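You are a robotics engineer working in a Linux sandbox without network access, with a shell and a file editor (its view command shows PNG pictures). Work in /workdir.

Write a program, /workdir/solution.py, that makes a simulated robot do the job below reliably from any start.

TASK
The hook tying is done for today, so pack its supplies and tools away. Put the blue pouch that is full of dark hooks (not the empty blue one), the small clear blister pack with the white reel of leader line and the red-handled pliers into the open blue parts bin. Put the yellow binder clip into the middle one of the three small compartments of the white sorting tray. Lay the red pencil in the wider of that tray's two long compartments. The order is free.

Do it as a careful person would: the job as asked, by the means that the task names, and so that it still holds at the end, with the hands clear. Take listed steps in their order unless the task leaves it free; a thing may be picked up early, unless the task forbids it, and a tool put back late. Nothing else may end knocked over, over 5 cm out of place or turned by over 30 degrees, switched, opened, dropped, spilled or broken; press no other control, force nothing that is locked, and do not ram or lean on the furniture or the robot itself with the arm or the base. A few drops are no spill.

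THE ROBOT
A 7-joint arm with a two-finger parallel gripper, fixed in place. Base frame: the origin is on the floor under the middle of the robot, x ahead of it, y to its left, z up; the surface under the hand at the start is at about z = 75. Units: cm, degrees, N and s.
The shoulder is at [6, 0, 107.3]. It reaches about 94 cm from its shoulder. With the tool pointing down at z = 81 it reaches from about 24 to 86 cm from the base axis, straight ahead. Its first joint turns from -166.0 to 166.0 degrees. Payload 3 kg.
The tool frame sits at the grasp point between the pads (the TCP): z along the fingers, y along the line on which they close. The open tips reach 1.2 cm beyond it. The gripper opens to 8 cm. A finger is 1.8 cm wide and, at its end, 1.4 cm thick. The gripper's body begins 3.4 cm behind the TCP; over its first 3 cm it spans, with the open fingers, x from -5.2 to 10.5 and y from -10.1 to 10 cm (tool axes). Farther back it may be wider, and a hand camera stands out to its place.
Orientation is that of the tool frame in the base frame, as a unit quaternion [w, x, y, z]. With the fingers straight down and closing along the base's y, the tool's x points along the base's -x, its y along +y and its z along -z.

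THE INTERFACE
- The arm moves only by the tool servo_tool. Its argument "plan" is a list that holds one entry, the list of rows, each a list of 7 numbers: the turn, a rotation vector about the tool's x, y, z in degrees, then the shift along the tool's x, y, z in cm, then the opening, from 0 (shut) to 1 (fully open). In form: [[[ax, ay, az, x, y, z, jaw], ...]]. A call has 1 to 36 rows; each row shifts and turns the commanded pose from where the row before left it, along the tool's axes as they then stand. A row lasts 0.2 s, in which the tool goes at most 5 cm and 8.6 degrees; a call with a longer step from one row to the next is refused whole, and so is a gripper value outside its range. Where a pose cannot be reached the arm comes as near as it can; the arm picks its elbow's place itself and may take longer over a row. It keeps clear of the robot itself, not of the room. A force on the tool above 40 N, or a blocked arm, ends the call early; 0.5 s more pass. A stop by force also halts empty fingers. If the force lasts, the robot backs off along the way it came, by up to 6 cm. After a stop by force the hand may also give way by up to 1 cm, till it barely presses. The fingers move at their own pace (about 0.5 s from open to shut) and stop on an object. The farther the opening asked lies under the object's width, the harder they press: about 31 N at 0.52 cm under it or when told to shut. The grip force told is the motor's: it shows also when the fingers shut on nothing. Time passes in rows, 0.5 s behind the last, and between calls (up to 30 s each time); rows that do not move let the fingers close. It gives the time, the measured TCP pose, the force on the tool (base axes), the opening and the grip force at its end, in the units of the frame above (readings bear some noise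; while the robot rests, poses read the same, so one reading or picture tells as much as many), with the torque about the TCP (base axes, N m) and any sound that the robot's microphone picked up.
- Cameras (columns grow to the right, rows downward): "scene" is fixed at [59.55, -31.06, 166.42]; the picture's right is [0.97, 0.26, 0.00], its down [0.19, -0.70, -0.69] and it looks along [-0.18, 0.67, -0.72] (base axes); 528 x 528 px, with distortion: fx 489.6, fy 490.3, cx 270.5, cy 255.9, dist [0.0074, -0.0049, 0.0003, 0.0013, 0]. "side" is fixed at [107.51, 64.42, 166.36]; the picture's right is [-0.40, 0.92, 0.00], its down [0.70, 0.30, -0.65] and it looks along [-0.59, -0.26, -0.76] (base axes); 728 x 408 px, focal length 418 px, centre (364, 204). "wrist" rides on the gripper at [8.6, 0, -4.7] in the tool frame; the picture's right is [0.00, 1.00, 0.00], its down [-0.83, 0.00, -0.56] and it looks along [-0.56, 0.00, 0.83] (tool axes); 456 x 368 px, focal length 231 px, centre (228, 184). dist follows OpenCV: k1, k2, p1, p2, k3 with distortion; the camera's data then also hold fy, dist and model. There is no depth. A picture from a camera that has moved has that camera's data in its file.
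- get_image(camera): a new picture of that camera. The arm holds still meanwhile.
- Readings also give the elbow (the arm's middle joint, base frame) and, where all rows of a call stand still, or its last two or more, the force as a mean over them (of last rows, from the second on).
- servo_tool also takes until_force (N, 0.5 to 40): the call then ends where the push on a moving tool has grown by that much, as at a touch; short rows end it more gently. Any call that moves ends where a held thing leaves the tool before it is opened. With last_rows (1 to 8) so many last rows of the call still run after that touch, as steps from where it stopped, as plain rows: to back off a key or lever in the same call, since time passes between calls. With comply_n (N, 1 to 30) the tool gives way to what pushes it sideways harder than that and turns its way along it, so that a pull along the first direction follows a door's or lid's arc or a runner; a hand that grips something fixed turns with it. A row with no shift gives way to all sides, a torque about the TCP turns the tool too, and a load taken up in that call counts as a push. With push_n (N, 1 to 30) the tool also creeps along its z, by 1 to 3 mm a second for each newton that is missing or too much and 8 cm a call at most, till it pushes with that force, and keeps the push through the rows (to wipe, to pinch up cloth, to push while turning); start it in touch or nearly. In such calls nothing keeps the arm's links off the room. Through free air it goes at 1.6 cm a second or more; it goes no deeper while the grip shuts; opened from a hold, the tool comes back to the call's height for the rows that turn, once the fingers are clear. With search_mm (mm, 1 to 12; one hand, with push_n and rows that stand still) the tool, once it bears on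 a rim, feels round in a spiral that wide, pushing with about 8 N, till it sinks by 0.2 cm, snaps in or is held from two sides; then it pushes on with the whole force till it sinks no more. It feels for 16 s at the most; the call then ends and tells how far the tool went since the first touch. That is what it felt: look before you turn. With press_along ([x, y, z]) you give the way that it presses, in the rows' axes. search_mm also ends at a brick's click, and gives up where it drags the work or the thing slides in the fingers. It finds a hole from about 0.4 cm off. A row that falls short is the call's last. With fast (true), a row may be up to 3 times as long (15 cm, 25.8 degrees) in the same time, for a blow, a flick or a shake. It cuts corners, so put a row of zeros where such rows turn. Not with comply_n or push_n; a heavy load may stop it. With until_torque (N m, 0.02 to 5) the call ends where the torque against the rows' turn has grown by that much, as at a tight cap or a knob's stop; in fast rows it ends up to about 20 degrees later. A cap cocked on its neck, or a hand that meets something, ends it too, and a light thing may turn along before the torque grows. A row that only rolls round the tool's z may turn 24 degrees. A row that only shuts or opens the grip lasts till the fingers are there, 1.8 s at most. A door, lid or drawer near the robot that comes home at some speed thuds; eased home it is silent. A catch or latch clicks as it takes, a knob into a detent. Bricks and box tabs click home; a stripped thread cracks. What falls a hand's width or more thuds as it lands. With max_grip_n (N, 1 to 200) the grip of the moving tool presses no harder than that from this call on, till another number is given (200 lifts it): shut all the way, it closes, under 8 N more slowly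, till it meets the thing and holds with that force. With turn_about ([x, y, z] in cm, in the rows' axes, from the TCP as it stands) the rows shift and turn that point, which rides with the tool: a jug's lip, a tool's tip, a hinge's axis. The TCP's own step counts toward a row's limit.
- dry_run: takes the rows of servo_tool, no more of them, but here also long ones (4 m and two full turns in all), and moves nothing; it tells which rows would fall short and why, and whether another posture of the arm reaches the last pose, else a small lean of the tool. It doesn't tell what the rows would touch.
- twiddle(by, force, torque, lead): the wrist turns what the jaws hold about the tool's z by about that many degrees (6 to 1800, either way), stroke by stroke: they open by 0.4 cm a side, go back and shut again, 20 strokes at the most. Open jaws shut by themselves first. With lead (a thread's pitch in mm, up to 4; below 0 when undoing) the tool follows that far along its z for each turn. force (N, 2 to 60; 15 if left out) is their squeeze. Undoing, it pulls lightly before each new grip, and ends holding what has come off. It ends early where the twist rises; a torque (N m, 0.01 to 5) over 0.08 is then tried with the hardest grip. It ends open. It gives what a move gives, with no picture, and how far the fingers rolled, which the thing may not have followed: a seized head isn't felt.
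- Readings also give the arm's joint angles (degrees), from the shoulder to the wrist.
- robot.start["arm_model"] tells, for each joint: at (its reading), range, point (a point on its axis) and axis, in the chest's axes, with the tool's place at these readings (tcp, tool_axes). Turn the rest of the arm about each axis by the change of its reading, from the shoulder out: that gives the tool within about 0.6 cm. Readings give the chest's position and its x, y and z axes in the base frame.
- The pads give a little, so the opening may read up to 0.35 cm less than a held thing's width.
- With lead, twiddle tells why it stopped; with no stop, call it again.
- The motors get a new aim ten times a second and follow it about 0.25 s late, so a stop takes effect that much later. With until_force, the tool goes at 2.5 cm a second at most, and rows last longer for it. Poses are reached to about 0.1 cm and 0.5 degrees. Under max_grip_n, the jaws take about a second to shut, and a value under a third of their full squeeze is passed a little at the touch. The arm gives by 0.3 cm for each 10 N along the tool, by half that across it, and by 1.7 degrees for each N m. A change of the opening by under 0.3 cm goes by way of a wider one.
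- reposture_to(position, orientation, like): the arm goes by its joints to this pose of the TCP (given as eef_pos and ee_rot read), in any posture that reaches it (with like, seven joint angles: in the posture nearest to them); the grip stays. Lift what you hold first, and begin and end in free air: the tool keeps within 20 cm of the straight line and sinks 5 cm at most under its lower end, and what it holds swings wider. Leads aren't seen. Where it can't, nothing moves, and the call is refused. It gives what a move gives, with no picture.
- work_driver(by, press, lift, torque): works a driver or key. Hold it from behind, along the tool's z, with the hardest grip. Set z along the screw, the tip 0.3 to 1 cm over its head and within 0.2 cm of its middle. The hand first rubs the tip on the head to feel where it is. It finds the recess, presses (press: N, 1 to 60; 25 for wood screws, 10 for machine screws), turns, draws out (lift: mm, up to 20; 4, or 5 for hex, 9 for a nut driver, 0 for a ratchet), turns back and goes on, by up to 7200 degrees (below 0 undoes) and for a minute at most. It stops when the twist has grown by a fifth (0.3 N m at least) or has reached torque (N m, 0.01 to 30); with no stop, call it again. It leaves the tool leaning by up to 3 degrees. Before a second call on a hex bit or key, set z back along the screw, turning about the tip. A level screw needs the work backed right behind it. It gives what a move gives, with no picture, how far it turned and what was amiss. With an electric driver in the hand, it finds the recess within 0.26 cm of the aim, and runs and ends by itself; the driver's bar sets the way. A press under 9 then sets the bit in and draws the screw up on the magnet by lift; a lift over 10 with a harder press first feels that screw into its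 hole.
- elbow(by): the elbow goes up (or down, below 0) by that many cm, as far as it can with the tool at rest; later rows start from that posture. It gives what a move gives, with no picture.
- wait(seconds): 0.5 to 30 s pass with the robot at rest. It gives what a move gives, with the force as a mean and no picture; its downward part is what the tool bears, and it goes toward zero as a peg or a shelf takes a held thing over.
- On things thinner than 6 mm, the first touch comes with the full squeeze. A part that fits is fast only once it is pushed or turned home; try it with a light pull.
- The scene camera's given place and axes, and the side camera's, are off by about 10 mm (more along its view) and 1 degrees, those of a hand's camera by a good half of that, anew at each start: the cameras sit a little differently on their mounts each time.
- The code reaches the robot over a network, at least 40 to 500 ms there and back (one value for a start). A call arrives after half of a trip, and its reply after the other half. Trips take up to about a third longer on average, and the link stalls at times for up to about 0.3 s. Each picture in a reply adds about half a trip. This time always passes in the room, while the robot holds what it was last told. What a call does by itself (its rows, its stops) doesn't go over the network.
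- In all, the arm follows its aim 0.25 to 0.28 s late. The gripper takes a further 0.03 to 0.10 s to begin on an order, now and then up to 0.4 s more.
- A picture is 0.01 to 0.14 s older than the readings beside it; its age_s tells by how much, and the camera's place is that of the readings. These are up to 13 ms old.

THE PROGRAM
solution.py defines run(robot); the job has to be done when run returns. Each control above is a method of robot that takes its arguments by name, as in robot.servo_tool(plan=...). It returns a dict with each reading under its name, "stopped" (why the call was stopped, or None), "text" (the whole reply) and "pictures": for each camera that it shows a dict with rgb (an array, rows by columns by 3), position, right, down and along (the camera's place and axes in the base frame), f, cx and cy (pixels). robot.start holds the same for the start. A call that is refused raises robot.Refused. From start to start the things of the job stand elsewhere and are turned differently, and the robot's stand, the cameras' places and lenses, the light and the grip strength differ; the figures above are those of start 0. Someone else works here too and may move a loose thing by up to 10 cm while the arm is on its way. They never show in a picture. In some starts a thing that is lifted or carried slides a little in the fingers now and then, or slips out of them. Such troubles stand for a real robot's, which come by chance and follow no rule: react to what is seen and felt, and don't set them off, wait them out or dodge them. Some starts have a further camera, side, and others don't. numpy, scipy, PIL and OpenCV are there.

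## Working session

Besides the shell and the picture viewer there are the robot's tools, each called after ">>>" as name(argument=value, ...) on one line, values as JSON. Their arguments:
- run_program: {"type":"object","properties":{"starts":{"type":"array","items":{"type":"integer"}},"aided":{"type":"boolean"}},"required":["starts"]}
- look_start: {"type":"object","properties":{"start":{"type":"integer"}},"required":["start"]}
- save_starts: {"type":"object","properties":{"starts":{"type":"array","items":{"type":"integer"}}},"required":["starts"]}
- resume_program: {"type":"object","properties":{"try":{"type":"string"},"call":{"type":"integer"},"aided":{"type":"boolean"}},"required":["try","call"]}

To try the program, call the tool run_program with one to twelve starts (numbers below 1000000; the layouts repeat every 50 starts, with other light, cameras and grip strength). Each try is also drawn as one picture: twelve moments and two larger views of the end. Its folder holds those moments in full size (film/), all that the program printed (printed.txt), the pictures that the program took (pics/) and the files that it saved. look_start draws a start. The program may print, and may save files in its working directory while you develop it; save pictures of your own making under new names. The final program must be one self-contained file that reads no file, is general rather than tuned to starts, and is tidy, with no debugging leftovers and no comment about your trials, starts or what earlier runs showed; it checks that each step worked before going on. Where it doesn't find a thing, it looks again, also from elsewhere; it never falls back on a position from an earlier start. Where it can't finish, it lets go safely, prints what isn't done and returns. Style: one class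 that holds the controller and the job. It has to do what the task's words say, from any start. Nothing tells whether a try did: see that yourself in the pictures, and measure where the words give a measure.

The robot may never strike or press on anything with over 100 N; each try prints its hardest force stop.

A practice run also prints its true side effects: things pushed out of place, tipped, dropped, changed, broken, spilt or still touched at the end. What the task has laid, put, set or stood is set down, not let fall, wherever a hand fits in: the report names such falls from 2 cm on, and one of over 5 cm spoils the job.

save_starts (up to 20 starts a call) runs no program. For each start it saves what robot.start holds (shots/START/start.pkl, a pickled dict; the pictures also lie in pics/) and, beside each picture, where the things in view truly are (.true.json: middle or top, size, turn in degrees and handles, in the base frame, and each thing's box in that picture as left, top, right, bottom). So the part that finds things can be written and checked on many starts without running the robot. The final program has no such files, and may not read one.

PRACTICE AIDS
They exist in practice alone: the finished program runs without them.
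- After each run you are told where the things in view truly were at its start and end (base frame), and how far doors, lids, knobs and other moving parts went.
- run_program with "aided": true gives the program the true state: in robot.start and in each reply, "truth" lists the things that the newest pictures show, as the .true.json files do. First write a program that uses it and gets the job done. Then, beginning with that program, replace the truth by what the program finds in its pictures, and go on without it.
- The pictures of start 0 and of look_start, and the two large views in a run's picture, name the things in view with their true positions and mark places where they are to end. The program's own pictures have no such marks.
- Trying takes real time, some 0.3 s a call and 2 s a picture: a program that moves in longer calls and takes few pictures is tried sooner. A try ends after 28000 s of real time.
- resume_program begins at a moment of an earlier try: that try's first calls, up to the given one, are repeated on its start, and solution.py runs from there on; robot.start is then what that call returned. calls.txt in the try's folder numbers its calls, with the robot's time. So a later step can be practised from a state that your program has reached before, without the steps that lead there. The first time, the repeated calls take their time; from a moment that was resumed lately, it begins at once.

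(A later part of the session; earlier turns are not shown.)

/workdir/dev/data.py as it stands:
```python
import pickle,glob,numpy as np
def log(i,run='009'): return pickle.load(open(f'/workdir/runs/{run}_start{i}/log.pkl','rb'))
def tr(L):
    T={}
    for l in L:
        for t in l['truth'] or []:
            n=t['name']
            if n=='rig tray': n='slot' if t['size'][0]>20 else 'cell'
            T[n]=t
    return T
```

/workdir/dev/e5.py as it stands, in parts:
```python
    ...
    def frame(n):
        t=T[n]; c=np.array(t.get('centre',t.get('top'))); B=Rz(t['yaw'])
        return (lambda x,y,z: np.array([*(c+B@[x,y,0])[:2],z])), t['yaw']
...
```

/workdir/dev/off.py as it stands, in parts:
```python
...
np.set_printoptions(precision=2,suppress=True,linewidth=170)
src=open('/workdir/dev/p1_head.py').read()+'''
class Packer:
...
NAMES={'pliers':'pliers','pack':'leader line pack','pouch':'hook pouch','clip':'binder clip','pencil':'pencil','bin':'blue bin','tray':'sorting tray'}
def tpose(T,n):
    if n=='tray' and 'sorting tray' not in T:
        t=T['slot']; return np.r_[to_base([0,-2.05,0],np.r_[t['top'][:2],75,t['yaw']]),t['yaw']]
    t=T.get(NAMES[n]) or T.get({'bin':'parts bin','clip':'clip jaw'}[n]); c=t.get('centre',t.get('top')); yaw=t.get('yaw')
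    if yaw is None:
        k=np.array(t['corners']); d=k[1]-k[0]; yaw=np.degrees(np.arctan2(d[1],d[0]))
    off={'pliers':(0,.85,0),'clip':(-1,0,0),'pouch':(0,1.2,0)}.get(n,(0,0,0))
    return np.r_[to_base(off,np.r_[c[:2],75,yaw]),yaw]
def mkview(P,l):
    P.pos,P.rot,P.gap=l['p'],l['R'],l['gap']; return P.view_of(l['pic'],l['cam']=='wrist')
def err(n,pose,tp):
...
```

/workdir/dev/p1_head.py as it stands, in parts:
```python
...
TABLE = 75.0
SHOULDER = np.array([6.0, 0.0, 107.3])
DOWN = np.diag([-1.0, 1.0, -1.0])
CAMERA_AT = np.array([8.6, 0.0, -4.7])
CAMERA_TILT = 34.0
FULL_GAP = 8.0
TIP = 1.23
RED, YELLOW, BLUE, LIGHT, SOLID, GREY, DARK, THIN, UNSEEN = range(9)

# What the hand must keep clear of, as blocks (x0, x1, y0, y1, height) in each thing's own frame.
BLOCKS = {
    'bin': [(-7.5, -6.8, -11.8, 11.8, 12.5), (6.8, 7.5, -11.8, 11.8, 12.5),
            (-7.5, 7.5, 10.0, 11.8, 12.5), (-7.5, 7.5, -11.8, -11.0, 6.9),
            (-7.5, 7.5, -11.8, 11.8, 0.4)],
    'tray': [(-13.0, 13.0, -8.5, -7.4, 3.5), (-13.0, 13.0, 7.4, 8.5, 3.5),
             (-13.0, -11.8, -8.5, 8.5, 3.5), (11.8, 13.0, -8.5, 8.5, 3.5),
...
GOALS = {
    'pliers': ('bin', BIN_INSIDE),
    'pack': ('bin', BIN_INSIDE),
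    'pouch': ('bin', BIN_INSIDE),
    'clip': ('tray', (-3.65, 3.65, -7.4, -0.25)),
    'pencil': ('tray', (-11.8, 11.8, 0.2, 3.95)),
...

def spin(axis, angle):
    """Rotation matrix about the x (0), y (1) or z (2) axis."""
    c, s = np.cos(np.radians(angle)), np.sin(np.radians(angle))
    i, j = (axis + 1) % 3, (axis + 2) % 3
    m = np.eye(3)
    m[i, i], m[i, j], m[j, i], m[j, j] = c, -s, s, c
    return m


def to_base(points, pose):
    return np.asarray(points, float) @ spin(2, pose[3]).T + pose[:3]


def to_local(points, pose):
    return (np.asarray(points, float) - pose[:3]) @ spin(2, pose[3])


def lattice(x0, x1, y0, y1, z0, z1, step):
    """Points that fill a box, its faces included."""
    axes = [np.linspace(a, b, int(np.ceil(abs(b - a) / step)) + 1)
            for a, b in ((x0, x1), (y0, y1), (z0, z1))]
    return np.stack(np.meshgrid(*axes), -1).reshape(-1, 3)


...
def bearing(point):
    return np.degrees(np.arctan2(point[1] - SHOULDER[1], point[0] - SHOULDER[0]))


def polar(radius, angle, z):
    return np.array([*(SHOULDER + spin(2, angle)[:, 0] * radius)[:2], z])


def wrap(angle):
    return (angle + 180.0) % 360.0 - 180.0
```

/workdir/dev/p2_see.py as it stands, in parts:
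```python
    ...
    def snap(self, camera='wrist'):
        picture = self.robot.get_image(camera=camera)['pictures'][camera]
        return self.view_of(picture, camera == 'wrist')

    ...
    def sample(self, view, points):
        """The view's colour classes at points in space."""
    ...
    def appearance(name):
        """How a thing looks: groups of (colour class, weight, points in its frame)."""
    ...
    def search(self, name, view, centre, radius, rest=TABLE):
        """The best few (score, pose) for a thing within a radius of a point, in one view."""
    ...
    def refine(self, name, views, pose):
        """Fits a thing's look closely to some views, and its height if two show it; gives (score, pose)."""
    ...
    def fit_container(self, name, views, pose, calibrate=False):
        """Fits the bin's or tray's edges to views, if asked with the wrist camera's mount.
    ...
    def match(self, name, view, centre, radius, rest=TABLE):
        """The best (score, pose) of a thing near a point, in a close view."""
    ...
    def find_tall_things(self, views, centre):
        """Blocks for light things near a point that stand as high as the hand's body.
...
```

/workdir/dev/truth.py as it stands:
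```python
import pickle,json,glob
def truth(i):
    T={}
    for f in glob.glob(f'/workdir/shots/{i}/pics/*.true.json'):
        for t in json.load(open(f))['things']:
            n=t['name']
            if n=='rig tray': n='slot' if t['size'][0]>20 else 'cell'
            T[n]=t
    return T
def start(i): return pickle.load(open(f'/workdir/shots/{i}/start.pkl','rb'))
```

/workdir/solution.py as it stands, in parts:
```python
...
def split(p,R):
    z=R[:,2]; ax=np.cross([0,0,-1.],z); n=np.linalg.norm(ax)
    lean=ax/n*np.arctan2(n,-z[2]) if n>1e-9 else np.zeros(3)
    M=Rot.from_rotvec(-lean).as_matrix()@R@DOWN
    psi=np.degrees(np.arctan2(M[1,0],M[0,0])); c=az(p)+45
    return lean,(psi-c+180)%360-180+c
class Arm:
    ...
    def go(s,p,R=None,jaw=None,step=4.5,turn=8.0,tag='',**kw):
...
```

View /workdir/dev/a.png

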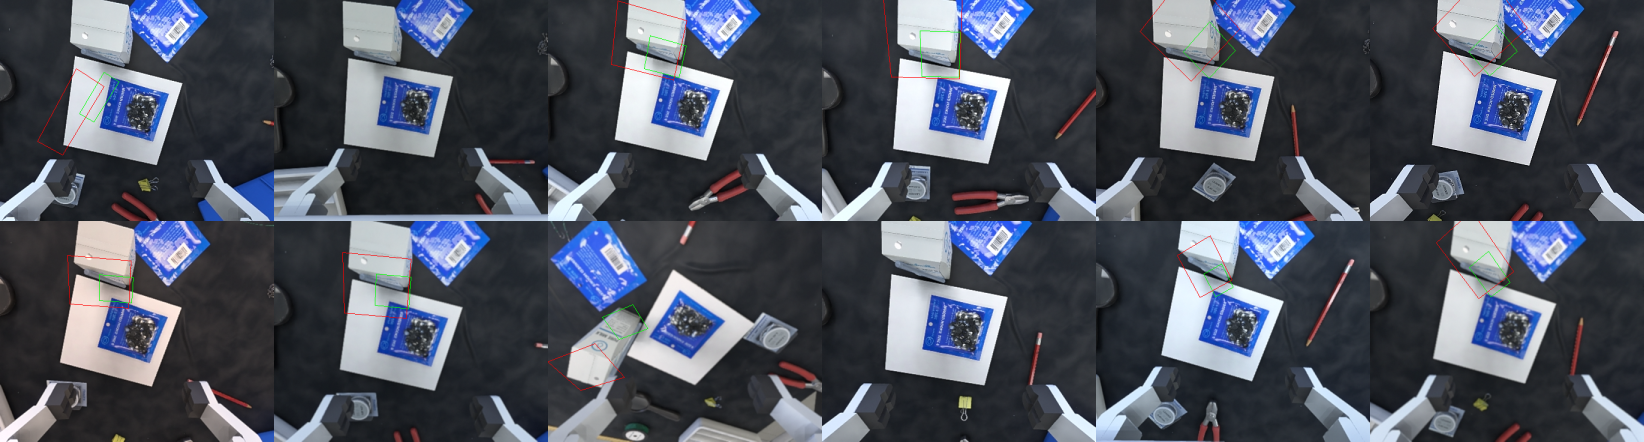

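```bash
cd /workdir/dev; cat > p3_arm.py <<'E'
class Packer:
    """The arm's controller and the job. A step that doesn't work raises RuntimeError."""

    def __init__(self, robot):
        self.robot = robot
        self.read(robot.start)
        self.aim = (self.pos, self.rot)
        self.jaw = FULL_GAP
        self.load = np.empty((0, 3))
        self.mount = np.zeros(6)
        self.looks = {name: self.appearance(name) for name in BLOCKS}
        self.body = self.body_points()
        self.where = {}
        self.tall = []
        self.overview = []
        self.close_view = None
        self.packed = set()

    # ------------------------------------------------------------------ the arm

    def read(self, reply):
        w, x, y, z = reply['ee_rot']
        self.pos = np.array(reply['eef_pos'], float)
        self.rot = Rotation.from_quat([x, y, z, w]).as_matrix()
        self.gap = reply['finger_gap']

    @staticmethod
    def hand(yaw, pitch=0.0, roll=0.0):
        """Tool axes with the fingers down; the camera is on the side away from yaw, and pitch raises it."""
        return spin(2, yaw) @ DOWN @ spin(1, pitch) @ spin(0, roll)

    @staticmethod
    def state_of(pos, rot):
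        """A tool pose as (x, y, z, lean about x, lean about y, yaw), the yaw within the wrist's range."""
        axis = np.cross((0, 0, -1.0), rot[:, 2])
        lean = axis * np.arccos(np.clip(-rot[2, 2], -1, 1)) / max(np.linalg.norm(axis), 1e-9)
        level = Rotation.from_rotvec(-lean).as_matrix() @ rot @ DOWN
        middle = bearing(pos) + 45
        yaw = middle + wrap(np.degrees(np.arctan2(level[1, 0], level[0, 0])) - middle)
        return np.array([*pos, *np.degrees(lean[:2]), yaw])

    def pose_of(self, state):
        lean = Rotation.from_rotvec((*state[3:5], 0), degrees=True).as_matrix()
        return state[:3], lean @ self.hand(state[5])

    @staticmethod
    def wrist_centre(pos, rot):
        flange = pos - 20.7 * rot[:, 2]
        inward = SHOULDER - flange
        inward -= (inward @ rot[:, 2]) * rot[:, 2]
        return flange + 8.8 * inward / np.linalg.norm(inward)

    def spare_reach(self, pos, rot):
        return 71.0 - np.linalg.norm(self.wrist_centre(pos, rot) - SHOULDER)

    def reachable(self, pos, rot):
        return (self.spare_reach(pos, rot) >= 0 and np.hypot(*(pos - SHOULDER)[:2]) > 26
                and abs(self.state_of(pos, rot)[5] - bearing(pos) - 45) < 148)

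    def follow(self, states, speed=22.0, touch=None):
        """Moves through some states, easing in and out. With touch (N), tells if it met something."""
        states = np.vstack([self.state_of(*self.aim), *states])
        steps = np.diff(states, axis=0)
        effort = np.maximum(np.linalg.norm(steps[:, :3], axis=1) / (0.2 * speed),
                            np.linalg.norm(steps[:, 3:], axis=1) / 7.0) + 1e-6
        count = int(np.ceil(effort.sum())) + 2
        pace = np.minimum(3, np.minimum(np.arange(count) + 1, count - np.arange(count)))
        marks = np.cumsum(pace) / pace.sum() * effort.sum()
        path = np.array([np.interp(marks, np.r_[0, np.cumsum(effort)], column) for column in states.T]).T
        for first in range(0, count, 36):
            poses = [self.aim] + [self.pose_of(state) for state in path[first:first + 36]]
            rows = [[*Rotation.from_matrix(r0.T @ r1).as_rotvec(degrees=True).tolist(),
                     *(r0.T @ (p1 - p0)).tolist(), float(self.jaw / FULL_GAP)]
                    for (p0, r0), (p1, r1) in zip(poses, poses[1:])]
            reply = self.robot.servo_tool(plan=[rows], **({'until_force': touch} if touch else {}))
            self.read(reply)
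            self.aim = poses[-1]
            turn_error = Rotation.from_matrix(self.rot.T @ self.aim[1]).magnitude()
            error = max(np.linalg.norm(self.pos - self.aim[0]), 20 * turn_error)
            if reply['stopped'] and 'as much as was asked' in reply['stopped']:
                self.aim = (np.array([*self.aim[0][:2], self.pos[2]]), self.aim[1])
                return True
            if error > 0.45:
                self.aim = (self.pos, self.rot)
            if reply['stopped'] or error > 1.5:
                raise RuntimeError(reply['stopped'] or 'the arm fell short')
        return False

    def move(self, pos, rot=None, **options):
        return self.follow([self.state_of(pos, self.aim[1] if rot is None else rot)], **options)

    def rise(self, height, **options):
        return self.move(self.aim[0] + (0, 0, height), **options)

    def set_jaw(self, opening):
        self.jaw = min(opening, FULL_GAP)
        row = [0, 0, 0, 0, 0, 0, float(self.jaw / FULL_GAP)]
        self.read(self.robot.servo_tool(plan=[[row] * 3]))

    # ------------------------------------------------------------------ keeping clear

    @staticmethod
    def finger_points(opening):
        """Points on each of the two fingers, in the tool's frame."""
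        sections = ((TIP, 1.34), (-0.6, 1.34), (-1.0, 1.62), (-1.4, 1.9), (-1.8, 2.17),
                    (-2.2, 2.44), (-3.4, 2.44))
        finger = np.vstack([lattice(-0.9, 0.9, opening / 2, opening / 2 + thick, z, z, 0.95)
                            for z, thick in sections])
        return finger, finger * (1, -1, 1)

    @staticmethod
    def body_points():
        """Points on the underside of the gripper's body, camera and flange, in the tool's frame."""
        plates = [(-1.8, 1.8, -10.2, 10.2, -3.4), (-2.4, 2.4, -10.2, 10.2, -8.0),
                  (-5.3, -2.9, -1.7, 1.7, -4.3), (-5.3, -2.9, -1.7, 1.7, -8.0),
                  (7.4, 10.8, -1.5, 1.5, -5.0), (3.1, 10.8, -1.5, 1.5, -7.0),
                  (-4.3, 4.3, -8.8, 4.3, -10.6), (-4.5, 4.5, -4.5, 4.5, -17.0)]
        return np.vstack([lattice(x0, x1, y0, y1, z, z, 1.3) for x0, x1, y0, y1, z in plates])

    def obstacles(self, skip=None):
        """All known blocks, as rows of (x, y, z, yaw, x0, x1, y0, y1, height)."""
        rows = [(*pose, *block) for name, pose in self.where.items()
                if name != skip and name not in self.packed for block in BLOCKS[name]]
        return np.array(rows + [(*pose, *block) for pose, block in self.tall]).reshape(-1, 9)

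    @staticmethod
    def ground(points, blocks, margin):
        """The height of what stands under some points, or within a margin beside them."""
        c, s = np.cos(np.radians(blocks[:, 3])), np.sin(np.radians(blocks[:, 3]))
        dx, dy = points[:, :1] - blocks[:, 0], points[:, 1:2] - blocks[:, 1]
        x, y = c * dx + s * dy, c * dy - s * dx
        over = ((x > blocks[:, 4] - margin) & (x < blocks[:, 5] + margin)
                & (y > blocks[:, 6] - margin) & (y < blocks[:, 7] + margin))
        return np.where(over, blocks[:, 2] + blocks[:, 8], TABLE).max(1, initial=TABLE)

    def lowest(self, pos, rot, points, blocks, margin):
        """How low the TCP can come down at a place before the wrist or some points of the tool land."""
        wrist = self.wrist_centre(pos, rot) + WRIST_UNDERSIDE
        points = np.vstack([points @ rot.T + pos, wrist])
        return pos[2] + (self.ground(points, blocks, margin) - points[:, 2]).max()

    def travel(self, pos, rot, skip=None):
        """Goes to a pose, rising on the way as far as the hand and its load need."""
        start, goal = self.state_of(*self.aim), self.state_of(pos, rot)
        count = int(max(np.linalg.norm((goal - start)[:2]) / 2, np.abs(goal - start)[3:].max() / 8)) + 2
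        path = np.linspace(start, goal, count)
        points = np.vstack([self.body, *self.finger_points(max(self.jaw, self.gap)), self.load])
        blocks = self.obstacles(skip)
        for state in path:
            at, axes = self.pose_of(state)
            while self.spare_reach(at, axes) < 0:
                at[:2] -= spin(2, bearing(at))[:2, 0] * 0.5
            over_table = TABLE + 4.5 - (points @ axes[2]).min()
            state[2] = max(state[2], over_table, self.lowest(at, axes, points, blocks, 2.5) + 2.0)
        height = np.minimum(np.maximum.accumulate(path[:, 2]), np.maximum.accumulate(path[::-1, 2])[::-1])
        padded = np.pad(height, 1, 'edge')
        path[:, 2] = np.maximum(padded[:-2], np.maximum(height, padded[2:]))
        self.follow([*path, goal], speed=15.0 if len(self.load) else 22.0)

    def look_at(self, point, distance, tilt=CAMERA_TILT, yaw=None):
        """Takes a picture of a point; with the full tilt the camera looks straight down."""
        now = self.state_of(*self.aim)[5] if yaw is None else yaw
        options = []
        for heading, pitch in itertools.product(now + np.arange(-180, 180, 10), (tilt, 22, 10, 0, 46, 58)):
            rot = self.hand(heading, pitch)
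            pos = point[:3] - rot @ (spin(1, -CAMERA_TILT)[:, 2] * distance + CAMERA_AT)
            if self.reachable(pos, rot) and pos[2] > TABLE + 14:
                options.append((abs(self.state_of(pos, rot)[5] - now) / 12 + abs(pitch - tilt), pos, rot))
        if not options:
            nearer = polar(np.clip(np.hypot(*(point[:3] - SHOULDER)[:2]) - 4, 35, 90), bearing(point), point[2])
            return self.look_at(nearer, distance + 1, tilt, yaw)
        self.travel(*min(options, key=lambda option: option[0])[1:])
        return self.snap()

E
cat > p4_job.py <<'E'
    def sweep(self):
        """Looks over the table from above and with the fixed cameras; gives (view, its middle, radius)."""
        scene = self.robot.start['pictures']['scene']
        along = np.array(scene['along'])
        middle = bearing(scene['position'] + along * (TABLE - scene['position'][2]) / along[2])
        angles = middle + np.array([-30, -2, 26, 54])
        if bearing(self.pos) > angles.mean():
            angles = angles[::-1]
        views = []
        for angle in angles:
            spot = polar(60, angle, TABLE)
            views.append((self.look_at(spot, 48, 28, angle + 180), spot, 38))
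        fixed = [camera for camera in self.robot.start['pictures'] if camera != 'wrist']
        return views + [(self.snap(camera), polar(58, middle + 12, TABLE), 62) for camera in fixed]

    def claimed(self, name, pose):
        """Whether a place lies on another thing that could be mistaken for this one."""
        others = [(self.where[other], other) for other in LOOKALIKES.get(name, ()) if other in self.where]
        return any((np.abs(to_local(pose[:3], at)[:2]) < np.abs(BLOCKS[other])[:, :4].max(0)[1::2] + 0.5).all()
                   for at, other in others)

    def candidates(self, name, views):
        """Likely poses of a thing in wide views, the best first."""
        found = [(score - 0.1 * (not view.on_wrist), pose) for view, spot, radius in views
                 for score, pose in self.search(name, view, spot, radius) if score > 0.35]
        distinct = []
        for _, pose in sorted(found, key=lambda item: -item[0]):
            if not self.claimed(name, pose) and all(np.hypot(*(pose - p)[:2]) > 8 for p in distinct):
                distinct.append(pose)
        return distinct[:3]

    def inspect(self, name, guess):
        """Looks closely near a guess, if need be from other sides too; gives the thing's pose or None."""
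        distance = {'bin': 36, 'tray': 29, 'pouch': 29}.get(name, 26)
        tilts = (0, 10, 0, 10) if len(self.load) else (CAMERA_TILT, 15, CAMERA_TILT, 15)
        yaw = None
        for tilt in tilts:
            view = self.look_at(np.array([*guess[:2], TABLE]), distance + 3 * (tilt < 20), tilt, yaw)
            score, pose = self.match(name, view, guess, 14)
            if score < 0.3 and yaw is not None:
                return None
            if score > SURE[name] and np.hypot(*(pose - guess)[:2]) < 5:
                self.close_view = view
                return pose
            if score > 0.3 and np.hypot(*(pose - guess)[:2]) >= 5:
                guess = pose
            else:
                yaw = self.state_of(*self.aim)[5]
                yaw += 80 if yaw < bearing(guess) + 45 else -80
        return None

    def find(self, name):
        """Finds a thing where it was last seen, else wherever the wide views show it."""
        def guesses():
            if name in self.where:
                yield self.where[name]
            yield from self.candidates(name, self.overview)
            self.overview = self.sweep()
            yield from self.candidates(name, self.overview)

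        tried = []
        for guess in guesses():
            if sum(np.hypot(*(guess - other)[:2]) < 4 for other in tried) < 2:
                tried.append(guess)
                pose = self.inspect(name, guess)
                if pose is not None:
                    self.where[name] = pose
                    return pose
        raise RuntimeError(f'the {name} was not found')

    def survey(self):
        """Finds the containers and the things, and calibrates the wrist camera on the tray."""
        self.overview = self.sweep()
        tray = self.find('tray')
        views = [self.close_view] + [view for view, _, _ in self.overview if view.on_wrist]
        views += [self.look_at(tray, 28, 12, bearing(tray) + turn) for turn in (90, 0)]
        self.where['tray'] = self.fit_container('tray', views, tray, calibrate=True)[1]
        for name in ('bin', *GOALS):
            for pose in self.candidates(name, self.overview)[:1]:
                self.where[name] = pose
        pouch = self.find('pouch')
        outward = spin(2, bearing(pouch))
        views = [self.close_view] + [view for view, _, _ in self.overview if view.on_wrist]
        for offset, tilt in (((4, 15, 0), 25), ((-2, 0, 0), 55), ((4, -15, 0), 25)):
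            views.append(self.look_at(pouch[:3] + outward @ offset, 44, tilt, bearing(pouch) + 180))
        self.tall = self.find_tall_things(views, pouch)
        self.find('bin')

    # ------------------------------------------------------------------ choosing grips and places

    @staticmethod
    def grips(name):
        """Ways to take a thing: spot in its frame, the hand's heading to it, and the twist by
        which the closing fingers turn it; the opening to come with; and how much worse the way is."""
        if name == 'pliers':
            spots = [((x, 0), heading, cost) for x, cost in ((-1.5, 0), (-0.3, 2), (-2.8, 2))
                     for heading in (0, 180)]
            twists = (0, 15, -15, 30, -30)
        elif name == 'pack':
            spots = [((0, 0), heading, 0 if heading % 180 else 5) for heading in (0, 90, 180, 270)]
            twists = (0, 15, -15)
        elif name == 'pouch':
            spots = [((0, -0.5), heading, 3 * abs(np.cos(np.radians(heading)))) for heading in range(0, 360, 15)]
            twists = (0,)
        elif name == 'clip':
            spots = [((0, 0), heading, 0) for heading in (0, 180)]
            twists = (0, 20, -20)
        else:
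            spots = [((x, 0), heading, 1.5 * (6.2 - abs(x)) + 0.5 * (x * (heading - 90) > 0))
                     for x in (-6.2, -4.5, 0, 4.5, 6.2) for heading in (0, 180)]
            twists = (0, 15, -15, 30, -30, 45, -45)
        for (spot, heading, cost), twist in itertools.product(spots, twists):
            opening = {'clip': 4.6, 'pencil': 2.6 + abs(twist) / 25}.get(name, FULL_GAP)
            yield spot, heading, twist, opening, cost + abs(twist) / 5

    def grip_pose(self, grip, pose):
        """The tool's pose for a grip on a thing, with the fingertips on what the thing rests on."""
        rot = self.hand(pose[3] + grip.heading + grip.twist, grip.pitch, grip.roll)
        pos = to_base((*grip.spot, 0), pose) - 0.75 * rot[:, 2]
        pos[2] = pose[2] - (np.vstack(self.finger_points(grip.opening)) @ rot[2]).min()
        return pos, rot

    def load_of(self, name, grip):
        """Points of a thing in the tool's frame, once the fingers have squared it up."""
        if name == 'pouch':
            return lattice(-5.0, 5.0, -3.5, 3.5, 0.0, 6.0, 1.8) @ spin(1, grip.pitch)
        square = SimpleNamespace(**{**vars(grip), 'twist': 0})
        pos, rot = self.grip_pose(square, np.zeros(4))
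        points = np.vstack([lattice(x0, x1, y0, y1, 0, 0, 1.0) for x0, x1, y0, y1, _ in BLOCKS[name]])
        return (points - pos) @ rot

    def choose_grip(self, name, failed):
        """The best grip that is in reach, keeps clear of everything and allows putting the thing away."""
        pose, blocks = self.where[name], self.obstacles(name)
        pitches = {'pencil': (0, 10, 20, 28, 35, -10), 'pouch': (0, 8, 16)}.get(name, (0, 10, 20, -10))
        options = []
        for (spot, heading, twist, opening, cost), pitch, roll in itertools.product(
                self.grips(name), pitches, (0, 6, -6)):
            grip = SimpleNamespace(spot=spot, heading=heading, twist=twist, pitch=pitch, roll=roll,
                                   opening=opening)
            pos, rot = self.grip_pose(grip, pose)
            if self.reachable(pos, rot) and self.reachable(pos + (0, 0, HOVER), rot):
                cost += abs(pitch) / 6 + abs(roll) / 2 + 4 * failed.count((spot, heading, twist))
                options.append((cost + max(0.0, 1.5 - self.spare_reach(pos, rot)), grip, pos, rot))
        clear = []
        for cost, grip, pos, rot in sorted(options, key=lambda option: option[0]):
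            if len(clear) >= 12 and cost > sorted(c for c, _ in clear)[11]:
                break
            points = np.vstack([self.body + (0, 0, 0.4), *self.finger_points(grip.opening)])
            for margin, penalty in ((2.0, 0), (1.1, 3), (0.5, 9)):
                if self.lowest(pos, rot, points, blocks, margin) < pos[2] + 0.3:
                    clear.append((cost + penalty, grip))
                    break
        for _, grip in sorted(clear, key=lambda option: option[0])[:12]:
            if self.choose_place(name, grip) is not None:
                return grip
        raise RuntimeError(f'there is no room to grip the {name}')

    def choose_place(self, name, grip):
        """The tool's pose that brings a held thing lowest into its compartment, or None."""
        container, (x0, x1, y0, y1) = GOALS[name]
        home, blocks, load = self.where[container], self.obstacles(name), self.load_of(name, grip)
        width, play = HOLDS[name]
        points = np.vstack([self.body, *self.finger_points(np.mean(width) + play),
                            load if name != 'pouch' else np.empty((0, 3))])
        if container == 'bin':
            shifts = list(itertools.product((0, 1.3, -1.3), (-0.5, -2.5)))
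            leans = itertools.product((0, 10, -10, 20, -20), (0, 10, -10))
        else:
            shifts = [(0, 0)]
            leans = itertools.product((0, 5, -5, 8, -8, 11, -11, 20), {0, -grip.roll})
        best = None
        for heading, (pitch, roll) in itertools.product((0, 90, 180, 270), leans):
            rot = self.hand(home[3] + heading, grip.pitch + pitch, grip.roll + roll)
            spread = load @ rot.T @ spin(2, home[3])
            low, high = spread.min(0), spread.max(0)
            for shift in shifts:
                at = np.array([(x0 + x1) / 2 + shift[0], (y0 + y1) / 2 + shift[1], 8.0]) - (low + high) / 2
                room = min(*(at + low)[:2] - (x0, y0), *(x1, y1) - (at + high)[:2])
                pos = to_base(at, home)
                if room < 0.6 or self.spare_reach(pos, rot) < -2:
                    continue
                pos[2] = self.lowest(pos, rot, points, blocks, 0.4 if container == 'tray' else 0.6) + 0.3
                cost = (pos[2] + spread[:, 2].mean() + (abs(pitch) + abs(roll)) / (40 if name == 'pencil' else 8)
                        + 0.5 * np.hypot(*shift) / 1.3 * (name != 'pack') + max(0.0, 1.8 - room)
                        + 0.004 * abs(self.state_of(pos, rot)[5] - bearing(pos) - 45))
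                if (best is None or cost < best[0]) and self.reachable(pos, rot) and \
                        self.reachable(pos + (0, 0, 10), rot) and pos[2] < TABLE + BLOCKS[container][0][4] + 2:
                    best = (cost, pos, rot)
        return None if best is None else best[1:]

    # ------------------------------------------------------------------ the job

    def pick(self, name, grip):
        """Comes down on a thing, making sure on the way that it is still there, and lifts it."""
        pose, views = self.where[name], [self.close_view]
        pos, rot = self.grip_pose(grip, pose)
        self.jaw = grip.opening
        self.travel(pos + (0, 0, HOVER), rot)
        for height in (3.0, 1.0):
            view = self.snap()
            score, now = self.refine(name, [view], pose)
            if score < 0.6 * SURE[name] or np.hypot(*(now - pose)[:2]) > 2.5 or abs(now[3] - pose[3]) > 15:
                raise RuntimeError(f'the {name} has moved')
            if height > 2:
                pose = self.where[name] = self.refine(name, views + [view], pose)[1]
                pos, rot = self.grip_pose(grip, pose)
            touched = self.move(pos + (0, 0, height), rot, speed=10.0, touch=3.0 if height < 2 else None)
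        touched = touched or self.move(pos - (0, 0, 1.2), speed=1.0, touch=3.0)
        if self.pos[2] > pos[2] + BLOCKS[name][0][4]:
            raise RuntimeError(f'a finger landed on something beside the {name}')
        if touched and name != 'pouch':
            self.rise(0.15)
        self.set_jaw(0.0)
        self.check_hold(name)
        self.load = self.load_of(name, grip)
        self.rise(2.0, speed=4.0)
        self.check_hold(name)

    def check_hold(self, name):
        least, most = HOLDS[name][0]
        if not least < self.gap < most:
            raise RuntimeError(f'the {name} is not held properly')

    def deliver(self, name, grip):
        """Carries the held thing to its container, checks that this is still there and sets it down inside."""
        container = GOALS[name][0]
        rim = TABLE + BLOCKS[container][0][4]
        for _ in range(4):
            place = self.choose_place(name, grip)
            if place is None:
                raise RuntimeError(f'the {container} is out of reach')
            pos, rot = place
            hover = max(rim + 6.0, rim + 2.0 - (self.load @ rot[2]).min())
            self.travel(np.array([*pos[:2], hover]), rot, skip=name)
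            before = self.where[container]
            fitting, now = self.fit_container(container, [self.snap()], before)
            if fitting < 0.6:
                self.find(container)
            elif np.hypot(*(now - before)[:2]) > 0.5 or abs(now[3] - before[3]) > 2.5:
                self.where[container] = now
            else:
                break
        else:
            raise RuntimeError(f'the {container} could not be made out')
        self.check_hold(name)
        if self.move(pos, rot, speed=2.5, touch=3.0):
            if self.pos[2] > max(rim - 1.0, pos[2] + 1.0):
                raise RuntimeError(f'the {name} does not go in')
            self.rise(0.2)
        self.let_go(name)
        self.move(np.array([*pos[:2], hover]), speed=10.0)

    def let_go(self, name):
        self.load = np.empty((0, 3))
        self.set_jaw(self.gap + HOLDS[name][1])
        self.where[name] = np.array([*self.pos[:2], TABLE, 0.0])

    def lies_in_place(self, name):
        """Looks into the container, if need be from a second side, for the thing in its compartment."""
        container, (x0, x1, y0, y1) = GOALS[name]
        self.jaw = FULL_GAP
        yaw = None
        for tilt in (CAMERA_TILT, 26):
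            home = self.where[container]
            middle = to_base(((x0 + x1) / 2, (y0 + y1) / 2, 0), home)
            view = self.look_at(middle, 34 if container == 'bin' else 26, tilt, yaw)
            fitting, home = self.match(container, view, home, 12)
            if fitting > 0.6:
                self.where[container] = home
                colour, area = SIGNS[name]
                floor = lattice(x0, x1, y0, y1, 1.2, 1.2, 0.2)
                if self.sample(view, to_base(floor, home))[:, colour].mean() * (x1 - x0) * (y1 - y0) > area:
                    return True
            yaw = self.state_of(*self.aim)[5]
            yaw += 70 if yaw < bearing(middle) + 45 else -70
        return False

    def recover(self, name):
        """After a failed step: sets down what is still held, and lifts the empty hand clear."""
        if len(self.load) and self.gap > HOLDS[name][0][0]:
            pos, rot = self.taken_from
            self.rise(3.0, speed=5.0)
            self.travel(pos + (0, 0, 5.0), rot, skip=name)
            self.move(pos + (0, 0, 0.2), speed=2.5, touch=3.0)
        if len(self.load) or self.jaw == 0:
            self.let_go(name)
        self.rise(6.0, speed=8.0)

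    def pack_away(self, name):
        failed = []
        container = GOALS[name][0]
        for _ in range(7):
            try:
                self.find(name)
                grip = self.choose_grip(name, failed)
                self.taken_from = self.grip_pose(grip, self.where[name])
                self.pick(name, grip)
                self.deliver(name, grip)
            except RuntimeError as trouble:
                print(f'{name}: {trouble}')
                self.recover(name)
            if name in self.where and np.hypot(*(self.where[name] - self.where[container])[:2]) < 18:
                if self.lies_in_place(name):
                    self.packed.add(name)
                    return

    def do_job(self):
        self.survey()
        for name in GOALS:
            self.pack_away(name)
        missing = [name for name in GOALS if name not in self.packed]
        print('Not put away: ' + ', '.join(missing) if missing else 'Everything is put away.')


def run(robot):
    Packer(robot).do_job()
E
python - <<'E'
s=open('p1_head.py').read()
s=s.replace("""

def spin(axis""","""
# For each thing: the finger gaps that mean it is held, and how far to open to let it go.
HOLDS = {'pliers': ((3.8, 6.4), 1.2), 'pack': ((5.0, 6.6), 1.0), 'pouch': ((0.12, 5.0), 4.0),
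         'clip': ((1.6, 2.9), 0.6), 'pencil': ((0.4, 1.2), 1.2)}
# The match above which a close view surely shows the thing, and what else could pass for it.
SURE = {'bin': 0.7, 'tray': 0.8, 'pliers': 0.62, 'pack': 0.68, 'pouch': 0.7, 'clip': 0.55, 'pencil': 0.6}
LOOKALIKES = {'pencil': ('pliers',), 'pouch': ('bin',)}
# The colour class, and its least area, that shows a thing lying in its compartment.
SIGNS = {'pliers': (RED, 12), 'pack': (LIGHT, 28), 'pouch': (DARK, 8), 'clip': (YELLOW, 2), 'pencil': (RED, 6)}


def spin(axis""")
s=s.replace("TIP = 1.23\n","TIP = 1.23\nHOVER = 9.0\nWRIST_UNDERSIDE = np.array([(x, y, -6.0) for x in np.linspace(-5, 5, 8) for y in np.linspace(-5, 5, 8)])\n")
open('p1_head.py','w').write(s+"\n")
E
cat p1_head.py p3_arm.py p2_see.py p4_job.py > main.py; mkdir -p old; mv p1_head.py p2_see.py p3_arm.py p4_job.py e?.py old/
cat > trailer.py <<'E'


# ---- development logging
import pickle as _pk, time as _tm, traceback as _tb
np.set_printoptions(precision=2, suppress=True, linewidth=200)
_F = None; _LOG = []; _D = [0]
def _fmt(v):
    if isinstance(v, SimpleNamespace): return 'V%d' % v.id if hasattr(v, 'id') else str({k: x for k, x in vars(v).items()})
    if isinstance(v, np.ndarray): return 'R' if v.shape == (3, 3) else str(v)
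    if isinstance(v, (list, tuple)): return '(' + ','.join(_fmt(x) for x in v) + ')'
    if isinstance(v, (float, np.floating)): return '%.2f' % v
    return str(v)
def _w(s): _F.write('  ' * _D[0] + s + '\n'); _F.flush()
def _wrap(name, pre=False):
    f = getattr(Packer, name)
    def g(self, *a, **k):
        if pre: _w('> %s%s' % (name, _fmt(a)))
        _D[0] += pre
        try: r = f(self, *a, **k)
        except Exception as e:
            _D[0] -= pre; _w('! %s %r' % (name, e)); raise
        _D[0] -= pre
        if not pre or r is not None: _w('%s%s = %s' % (name, '' if pre else _fmt(a), _fmt(r)))
        return r
    setattr(Packer, name, g)
class _Robot:
    def __init__(s, r): s.r = r; s.start = r.start; s.Refused = r.Refused; s.n = 0
    def __getattr__(s, k):
        def call(**a):
            o = getattr(s.r, k)(**a); s.n += 1
            if k == 'get_image': s.last = o
            elif 'eef_pos' in o:
                snd = [l for l in o['text'].split('\n') if 'sound' in l or 'heard' in l or 'reach' in l]
                _w('#%d t%.0f p%s g%.2f F%s T%s q7 %.0f %s %s' % (s.n, o['time_s'], o['eef_pos'], o['finger_gap'], o['ft_force'], o['torque'], o['joint angles'][6], (o['stopped'] or '')[:60], snd or ''))
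            return o
        return call
def run(robot):
    global _F
    _F = open('trace.txt', 'w'); rb = _Robot(robot); snap = Packer.snap
    def snap2(self, camera='wrist'):
        v = snap(self, camera); v.id = len(_LOG); pic = dict(rb.last['pictures'][camera])
        _LOG.append(dict(pic=pic, cam=camera, p=self.pos.copy(), R=self.rot.copy(), gap=self.gap, load=self.load.copy(), mount=self.mount.copy(), truth=rb.last.get('truth'), tag='#%d' % rb.n, where=dict(self.where)))
        return v
    Packer.snap = snap2
    for n in TRACE_PRE: _wrap(n, True)
    for n in TRACE: _wrap(n)
    t0 = _tm.process_time(); P = Packer(rb)
    try: MAIN(P)
    except Exception: _w(_tb.format_exc()); print(_tb.format_exc()[-600:])
    _w('mount %s cpu %.0f' % (P.mount, _tm.process_time() - t0))
    _pk.dump(_LOG, open('log.pkl', 'wb'))
TRACE_PRE = ['find', 'pick', 'deliver', 'recover', 'lies_in_place', 'survey', 'sweep', 'choose_grip']
TRACE = ['match', 'refine', 'fit_container', 'find_tall_things', 'candidates', 'choose_place']
def MAIN(P): P.do_job()
E
cat > build.sh <<'E'
#!/bin/bash
cd /workdir; cat dev/main.py dev/trailer.py $1 > solution.py; python -m py_compile solution.py
E
chmod +x build.sh; ./build.sh
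python - <<'E'
s=open('off.py').read()
a=s.index("src=open"); b=s.index("NAMES=")
s=s[:a]+'''exec(open('/workdir/dev/main.py').read())
_P=Packer
def Packer():
    return _P(SimpleNamespace(start=dict(ee_rot=[0,0,1,0],eef_pos=[30,30,110],finger_gap=8)))
'''+s[b:]
s=s.replace("P.pos,P.rot,P.gap=l['p'],l['R'],l['gap'];","P.pos,P.rot,P.gap=l['p'],l['R'],l['gap']; P.load=l.get('load',np.empty((0,3)));")
open('off.py','w').write(s)
E
cat > t5.py <<'E'
from off import *
from truth import truth
import time
for i in range(int(sys.argv[1]),35,2):
    T=truth(i); P=Packer()
    for n in NAMES:
        try: P.where[n]=tpose(T,n)
        except Exception as e: pass
    if 'bin' not in P.where: print(i,'nobin'); continue
    P.tall=[(np.r_[to_base((-10,-7.4,0),P.where['pouch']),P.where['pouch'][3]],(-3.2,3.2,-3.2,3.2,12.6))]
    out=[]; t0=time.time()
    for n in GOALS:
        if n not in P.where: continue
        try:
            g=P.choose_grip(n,[]); pos,rot=P.choose_place(n,g); ld=P.load_of(n,g)@rot.T+pos
            out.append('%s s%.0f t%d p%d r%d z%.1f/%.1f'%(n[:3],abs(g.spot[0]) if n!='pouch' else g.heading,g.twist,g.pitch,g.roll,pos[2],ld[:,2].mean()-75.4))
        except RuntimeError as e: out.append('%s ***NONE***'%n)
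        P.packed.add(n)
    print(i,' | '.join(out),'%.0fs'%(time.time()-t0),flush=True)
E
export OMP_NUM_THREADS=1 OPENBLAS_NUM_THREADS=1; (timeout 550 python t5.py 0 > o1.txt 2>&1 &  timeout 550 python t5.py 1 > o2.txt 2>&1; wait); cat o1.txt o2.txt | sort -n
```

```text
0 pli s2 t0 p0 r0 z84.4/7.8 | pac s0 t0 p0 r0 z80.8/4.2 | pou s255 t0 p0 r6 z83.0/4.6 | cli s0 t0 p0 r0 z77.4/0.8 | pen s6 t15 p35 r0 z80.1/1.9 7s
1 pli s2 t0 p0 r0 z84.4/7.8 | pac s0 t0 p0 r0 z80.8/4.2 | pou s90 t0 p8 r0 z81.8/3.4 | cli s0 t0 p-10 r0 z77.3/0.5 | pen s6 t0 p0 r0 z79.9/2.1 9s
2 pli s2 t0 p0 r0 z84.4/7.8 | pac s0 t0 p0 r0 z80.8/4.2 | pou s0 t0 p0 r0 z82.8/4.4 | cli s0 t0 p0 r0 z77.1/0.5 | pen s6 t0 p0 r0 z79.9/2.1 6s
3 pli s2 t0 p0 r0 z84.4/7.8 | pac s0 t0 p0 r0 z80.8/4.2 | pou s90 t0 p8 r0 z81.8/3.4 | cli s0 t0 p0 r0 z77.1/0.5 | pen s6 t0 p0 r0 z79.9/2.1 6s
4 pli s2 t0 p0 r0 z84.4/7.8 | pac s0 t0 p0 r0 z80.8/4.2 | pou s90 t0 p8 r0 z81.8/3.4 | cli s0 t0 p0 r0 z77.4/0.8 | pen s6 t0 p0 r0 z79.9/2.1 5s
5 pli s2 t0 p0 r0 z84.4/7.8 | pac s0 t0 p0 r0 z80.8/4.2 | pou s0 t0 p0 r0 z82.8/4.4 | cli s0 t0 p0 r0 z77.4/0.8 | pen s6 t0 p0 r0 z79.9/2.1 5s
6 pli s2 t0 p0 r0 z84.4/7.8 | pac s0 t0 p0 r0 z80.8/4.2 | pou s0 t0 p0 r0 z82.8/4.4 | cli s0 t0 p0 r0 z77.4/0.8 | pen s6 t0 p0 r0 z79.9/2.1 8s
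7 pli s2 t0 p0 r0 z84.4/7.8 | pac s0 t0 p0 r0 z80.8/4.2 | pou s0 t0 p0 r0 z82.8/4.4 | cli s0 t0 p0 r0 z77.1/0.5 | pen s6 t0 p0 r0 z79.9/2.1 5s
8 pli s2 t0 p0 r0 z84.4/7.8 | pac s0 t0 p0 r0 z80.8/4.2 | pou s0 t0 p0 r0 z82.8/4.4 | cli s0 t0 p0 r0 z77.1/0.5 | pen s6 t0 p0 r0 z79.9/2.1 6s
9 pli s2 t0 p0 r0 z84.4/7.8 | pac s0 t0 p10 r0 z81.6/4.8 | pou s90 t0 p8 r0 z81.8/3.4 | cli s0 t0 p0 r0 z77.4/0.8 | pen s6 t0 p0 r0 z79.9/2.1 5s
10 pli s2 t0 p0 r0 z84.4/7.8 | pac s0 t0 p0 r0 z80.8/4.2 | pou s0 t0 p0 r0 z82.8/4.4 | cli s0 t0 p0 r0 z77.4/0.8 | pen s6 t0 p0 r0 z79.9/2.1 6s
11 pli s2 t0 p0 r0 z84.4/7.8 | pac s0 t0 p0 r0 z80.8/4.2 | pou s0 t0 p0 r0 z82.8/4.4 | cli s0 t0 p0 r0 z77.1/0.5 | pen s6 t0 p0 r0 z79.9/2.1 6s
12 nobin
13 pli s2 t0 p0 r0 z84.4/7.8 | pac s0 t0 p0 r0 z80.8/4.2 | pou s90 t0 p8 r0 z81.8/3.4 | cli s0 t0 p0 r0 z77.1/0.5 | pen s6 t0 p-10 r0 z79.9/1.9 6s
14 pli s2 t0 p0 r0 z84.4/7.8 | pac s0 t0 p0 r0 z80.8/4.2 | pou s255 t0 p0 r6 z83.0/4.6 | cli s0 t0 p0 r0 z77.1/0.5 | pen s6 t0 p0 r0 z79.9/2.1 6s
15 pli s3 t0 p0 r0 z84.4/7.8 | pac s0 t0 p0 r0 z80.8/4.2 | pou s90 t0 p8 r0 z81.8/3.4 | cli s0 t0 p0 r0 z77.4/0.8 | pen s6 t0 p0 r0 z79.9/2.1 5s
16 pli s2 t0 p0 r0 z84.4/7.8 | pac s0 t0 p0 r0 z80.8/4.2 | pou s90 t0 p8 r0 z81.8/3.4 | cli s0 t0 p0 r0 z77.1/0.5 | pen s6 t0 p0 r0 z79.9/2.1 6s
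17 pli s0 t-30 p20 r-6 z86.0/8.6 | pac s0 t0 p0 r0 z80.8/4.2 | pou s255 t0 p0 r6 z83.0/4.6 | pen s4 t30 p20 r0 z80.0/2.4 6s
18 pli s0 t0 p0 r0 z84.4/7.8 | pac s0 t0 p0 r0 z80.8/4.2 | pou s255 t0 p0 r6 z83.0/4.6 | cli s0 t0 p0 r0 z77.1/0.5 | pen s6 t0 p0 r0 z79.9/2.1 5s
19 pli s2 t0 p0 r0 z84.4/7.8 | pac s0 t0 p0 r0 z80.8/4.2 | pou s90 t0 p8 r0 z81.8/3.4 | cli s0 t0 p0 r0 z77.4/0.8 | pen s6 t0 p0 r0 z79.9/2.1 5s
20 nobin
21 pli s2 t0 p0 r0 z84.4/7.8 | pac s0 t0 p0 r0 z80.8/4.2 | pou s0 t0 p0 r0 z82.8/4.4 | cli s0 t0 p0 r0 z77.1/0.5 | pen s6 t0 p-10 r0 z80.0/2.1 5s
22 nobin
23 pli s2 t0 p0 r0 z84.4/7.8 | pac s0 t0 p0 r0 z80.8/4.2 | pou s0 t0 p0 r0 z82.8/4.4 | cli s0 t0 p0 r0 z77.1/0.5 | pen s6 t0 p10 r0 z79.9/1.9 5s
24 pli s2 t0 p0 r0 z84.4/7.8 | pac s0 t0 p0 r0 z80.8/4.2 | pou s255 t0 p0 r6 z83.0/4.6 | cli s0 t0 p0 r0 z77.1/0.5 | pen s6 t30 p28 r0 z80.1/1.9 5s
25 nobin
26 pli s2 t0 p0 r0 z84.4/7.8 | pac s0 t0 p0 r0 z80.8/4.2 | pou s90 t0 p8 r0 z81.8/3.4 | cli s0 t0 p0 r0 z77.4/0.8 | pen s6 t-30 p-10 r0 z79.9/1.9 7s
27 nobin
28 pli s2 t0 p0 r0 z84.4/7.8 | pac s0 t0 p0 r0 z80.8/4.2 | pou s90 t0 p8 r0 z81.8/3.4 | cli s0 t0 p0 r0 z77.4/0.8 | pen s6 t15 p28 r0 z80.1/1.9 5s
29 pli s2 t0 p0 r0 z84.4/7.8 | pac s0 t0 p0 r0 z80.8/4.2 | pou s0 t0 p0 r0 z82.8/4.4 | cli s0 t0 p0 r0 z77.4/0.8 | pen s6 t0 p0 r0 z79.9/2.1 5s
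30 pli s2 t0 p0 r0 z84.4/7.8 | pac s0 t0 p0 r0 z80.8/4.2 | pou s0 t0 p0 r0 z82.8/4.4 | cli s0 t0 p0 r0 z77.4/0.8 | pen s6 t-30 p-10 r6 z80.2/1.9 7s
31 nobin
32 pli s2 t0 p0 r0 z84.4/7.8 | pac s0 t0 p0 r0 z80.8/4.2 | pou s0 t0 p0 r0 z82.8/4.4 | cli s0 t0 p0 r0 z77.4/0.8 | pen s6 t0 p0 r0 z79.9/2.1 4s
33 pli s2 t0 p0 r0 z84.4/7.8 | pac s0 t0 p0 r0 z80.8/4.2 | pou s0 t0 p0 r0 z82.8/4.4 | cli s0 t0 p0 r0 z77.1/0.5 | pen s6 t0 p0 r0 z79.9/2.1 5s
34 pli s2 t0 p0 r0 z84.4/7.8 | pac s0 t0 p0 r0 z80.8/4.2 | pou s0 t0 p0 r0 z82.8/4.4 | cli s0 t0 p0 r0 z77.1/0.5 | pen s6 t0 p0 r0 z79.9/2.1 5s
```

>>> run_program(starts=[3], aided=true)

```text
start 3: the program ran to its end; ended at 1632 s after 914 calls; force stops 0; side effects: none; picture: runs/010_start3/film.png
truly, at the start (base frame, cm): hook pouch middle [57.5, 53.2, 76.0]; blue bin top [59.5, 9.9, 75.4], turned -149.0 degrees; leader line pack middle [38.0, 48.0, 76.0], turned 132.0 degrees; binder clip middle [29.3, 39.6, 75.4], turned -80.0 degrees; rig tray top [10.7, 59.6, 75.4], turned -119.0 degrees; pliers middle [46.8, 32.4, 75.8], turned -36.0 degrees; pencil middle [75.7, 37.4, 75.4], turned -165.0 degrees; rig tray top [15.9, 56.8, 75.4], turned -119.0 degrees; sorting tray middle [14.0, 57.8, 76.7], turned -119.0 degrees
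truly, at the end (base frame, cm): hook pouch middle [57.7, 11.8, 77.4]; blue bin top [59.5, 9.9, 75.4], turned -149.0 degrees; leader line pack middle [32.1, 53.1, 76.0], turned 131.0 degrees; binder clip middle [28.4, 40.2, 75.4], turned -75.0 degrees; rig tray top [10.7, 59.6, 75.4], turned -119.0 degrees; pliers middle [47.4, 33.1, 75.8], turned -36.0 degrees; pencil middle [16.1, 56.9, 75.8], turned 62.0 degrees; rig tray top [15.9, 56.8, 75.4], turned -119.0 degrees; sorting tray middle [14.0, 57.8, 76.7], turned -119.0 degrees; clip jaw middle [28.2, 41.2, 75.9], turned to -0.0 degrees (shut 0.0, open 24.0); spool of braid middle [26.8, 83.4, 76.1], turned -53.0 degrees; magnifying glass middle [36.7, 72.1, 75.9], turned 35.0 degrees; long wooden rule middle [24.6, 97.0, 75.1], turned 45.0 degrees; foam board middle [54.7, 54.3, 75.3], turned -54.0 degrees
truly, parts that move: clip jaw turns from 0 (shut) to 24 (open) degrees: -0 at the start, -0 to -0 on the way, -0 at the end
pliers: the bin was not found
pliers: the bin was not found
pliers: the bin was not found
pliers: the bin was not found
pliers: the bin was not found
pliers: the bin was not found
pliers: the bin was not found
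pack: the bin was not found
pack: the bin was not found
pack: the bin was not found
pack: the arm fell short
pack: the pack has moved
pack: the arm fell short
pack: the arm fell short
clip: the tray could not be made out
clip: the tray could not be made out
clip: the tray could not be made out
clip: the tray could not be made out
clip: the tray could not be made out
clip: the tray could not be made out
clip: the tray could not be made out
Not put away: pliers, pack, clip
```

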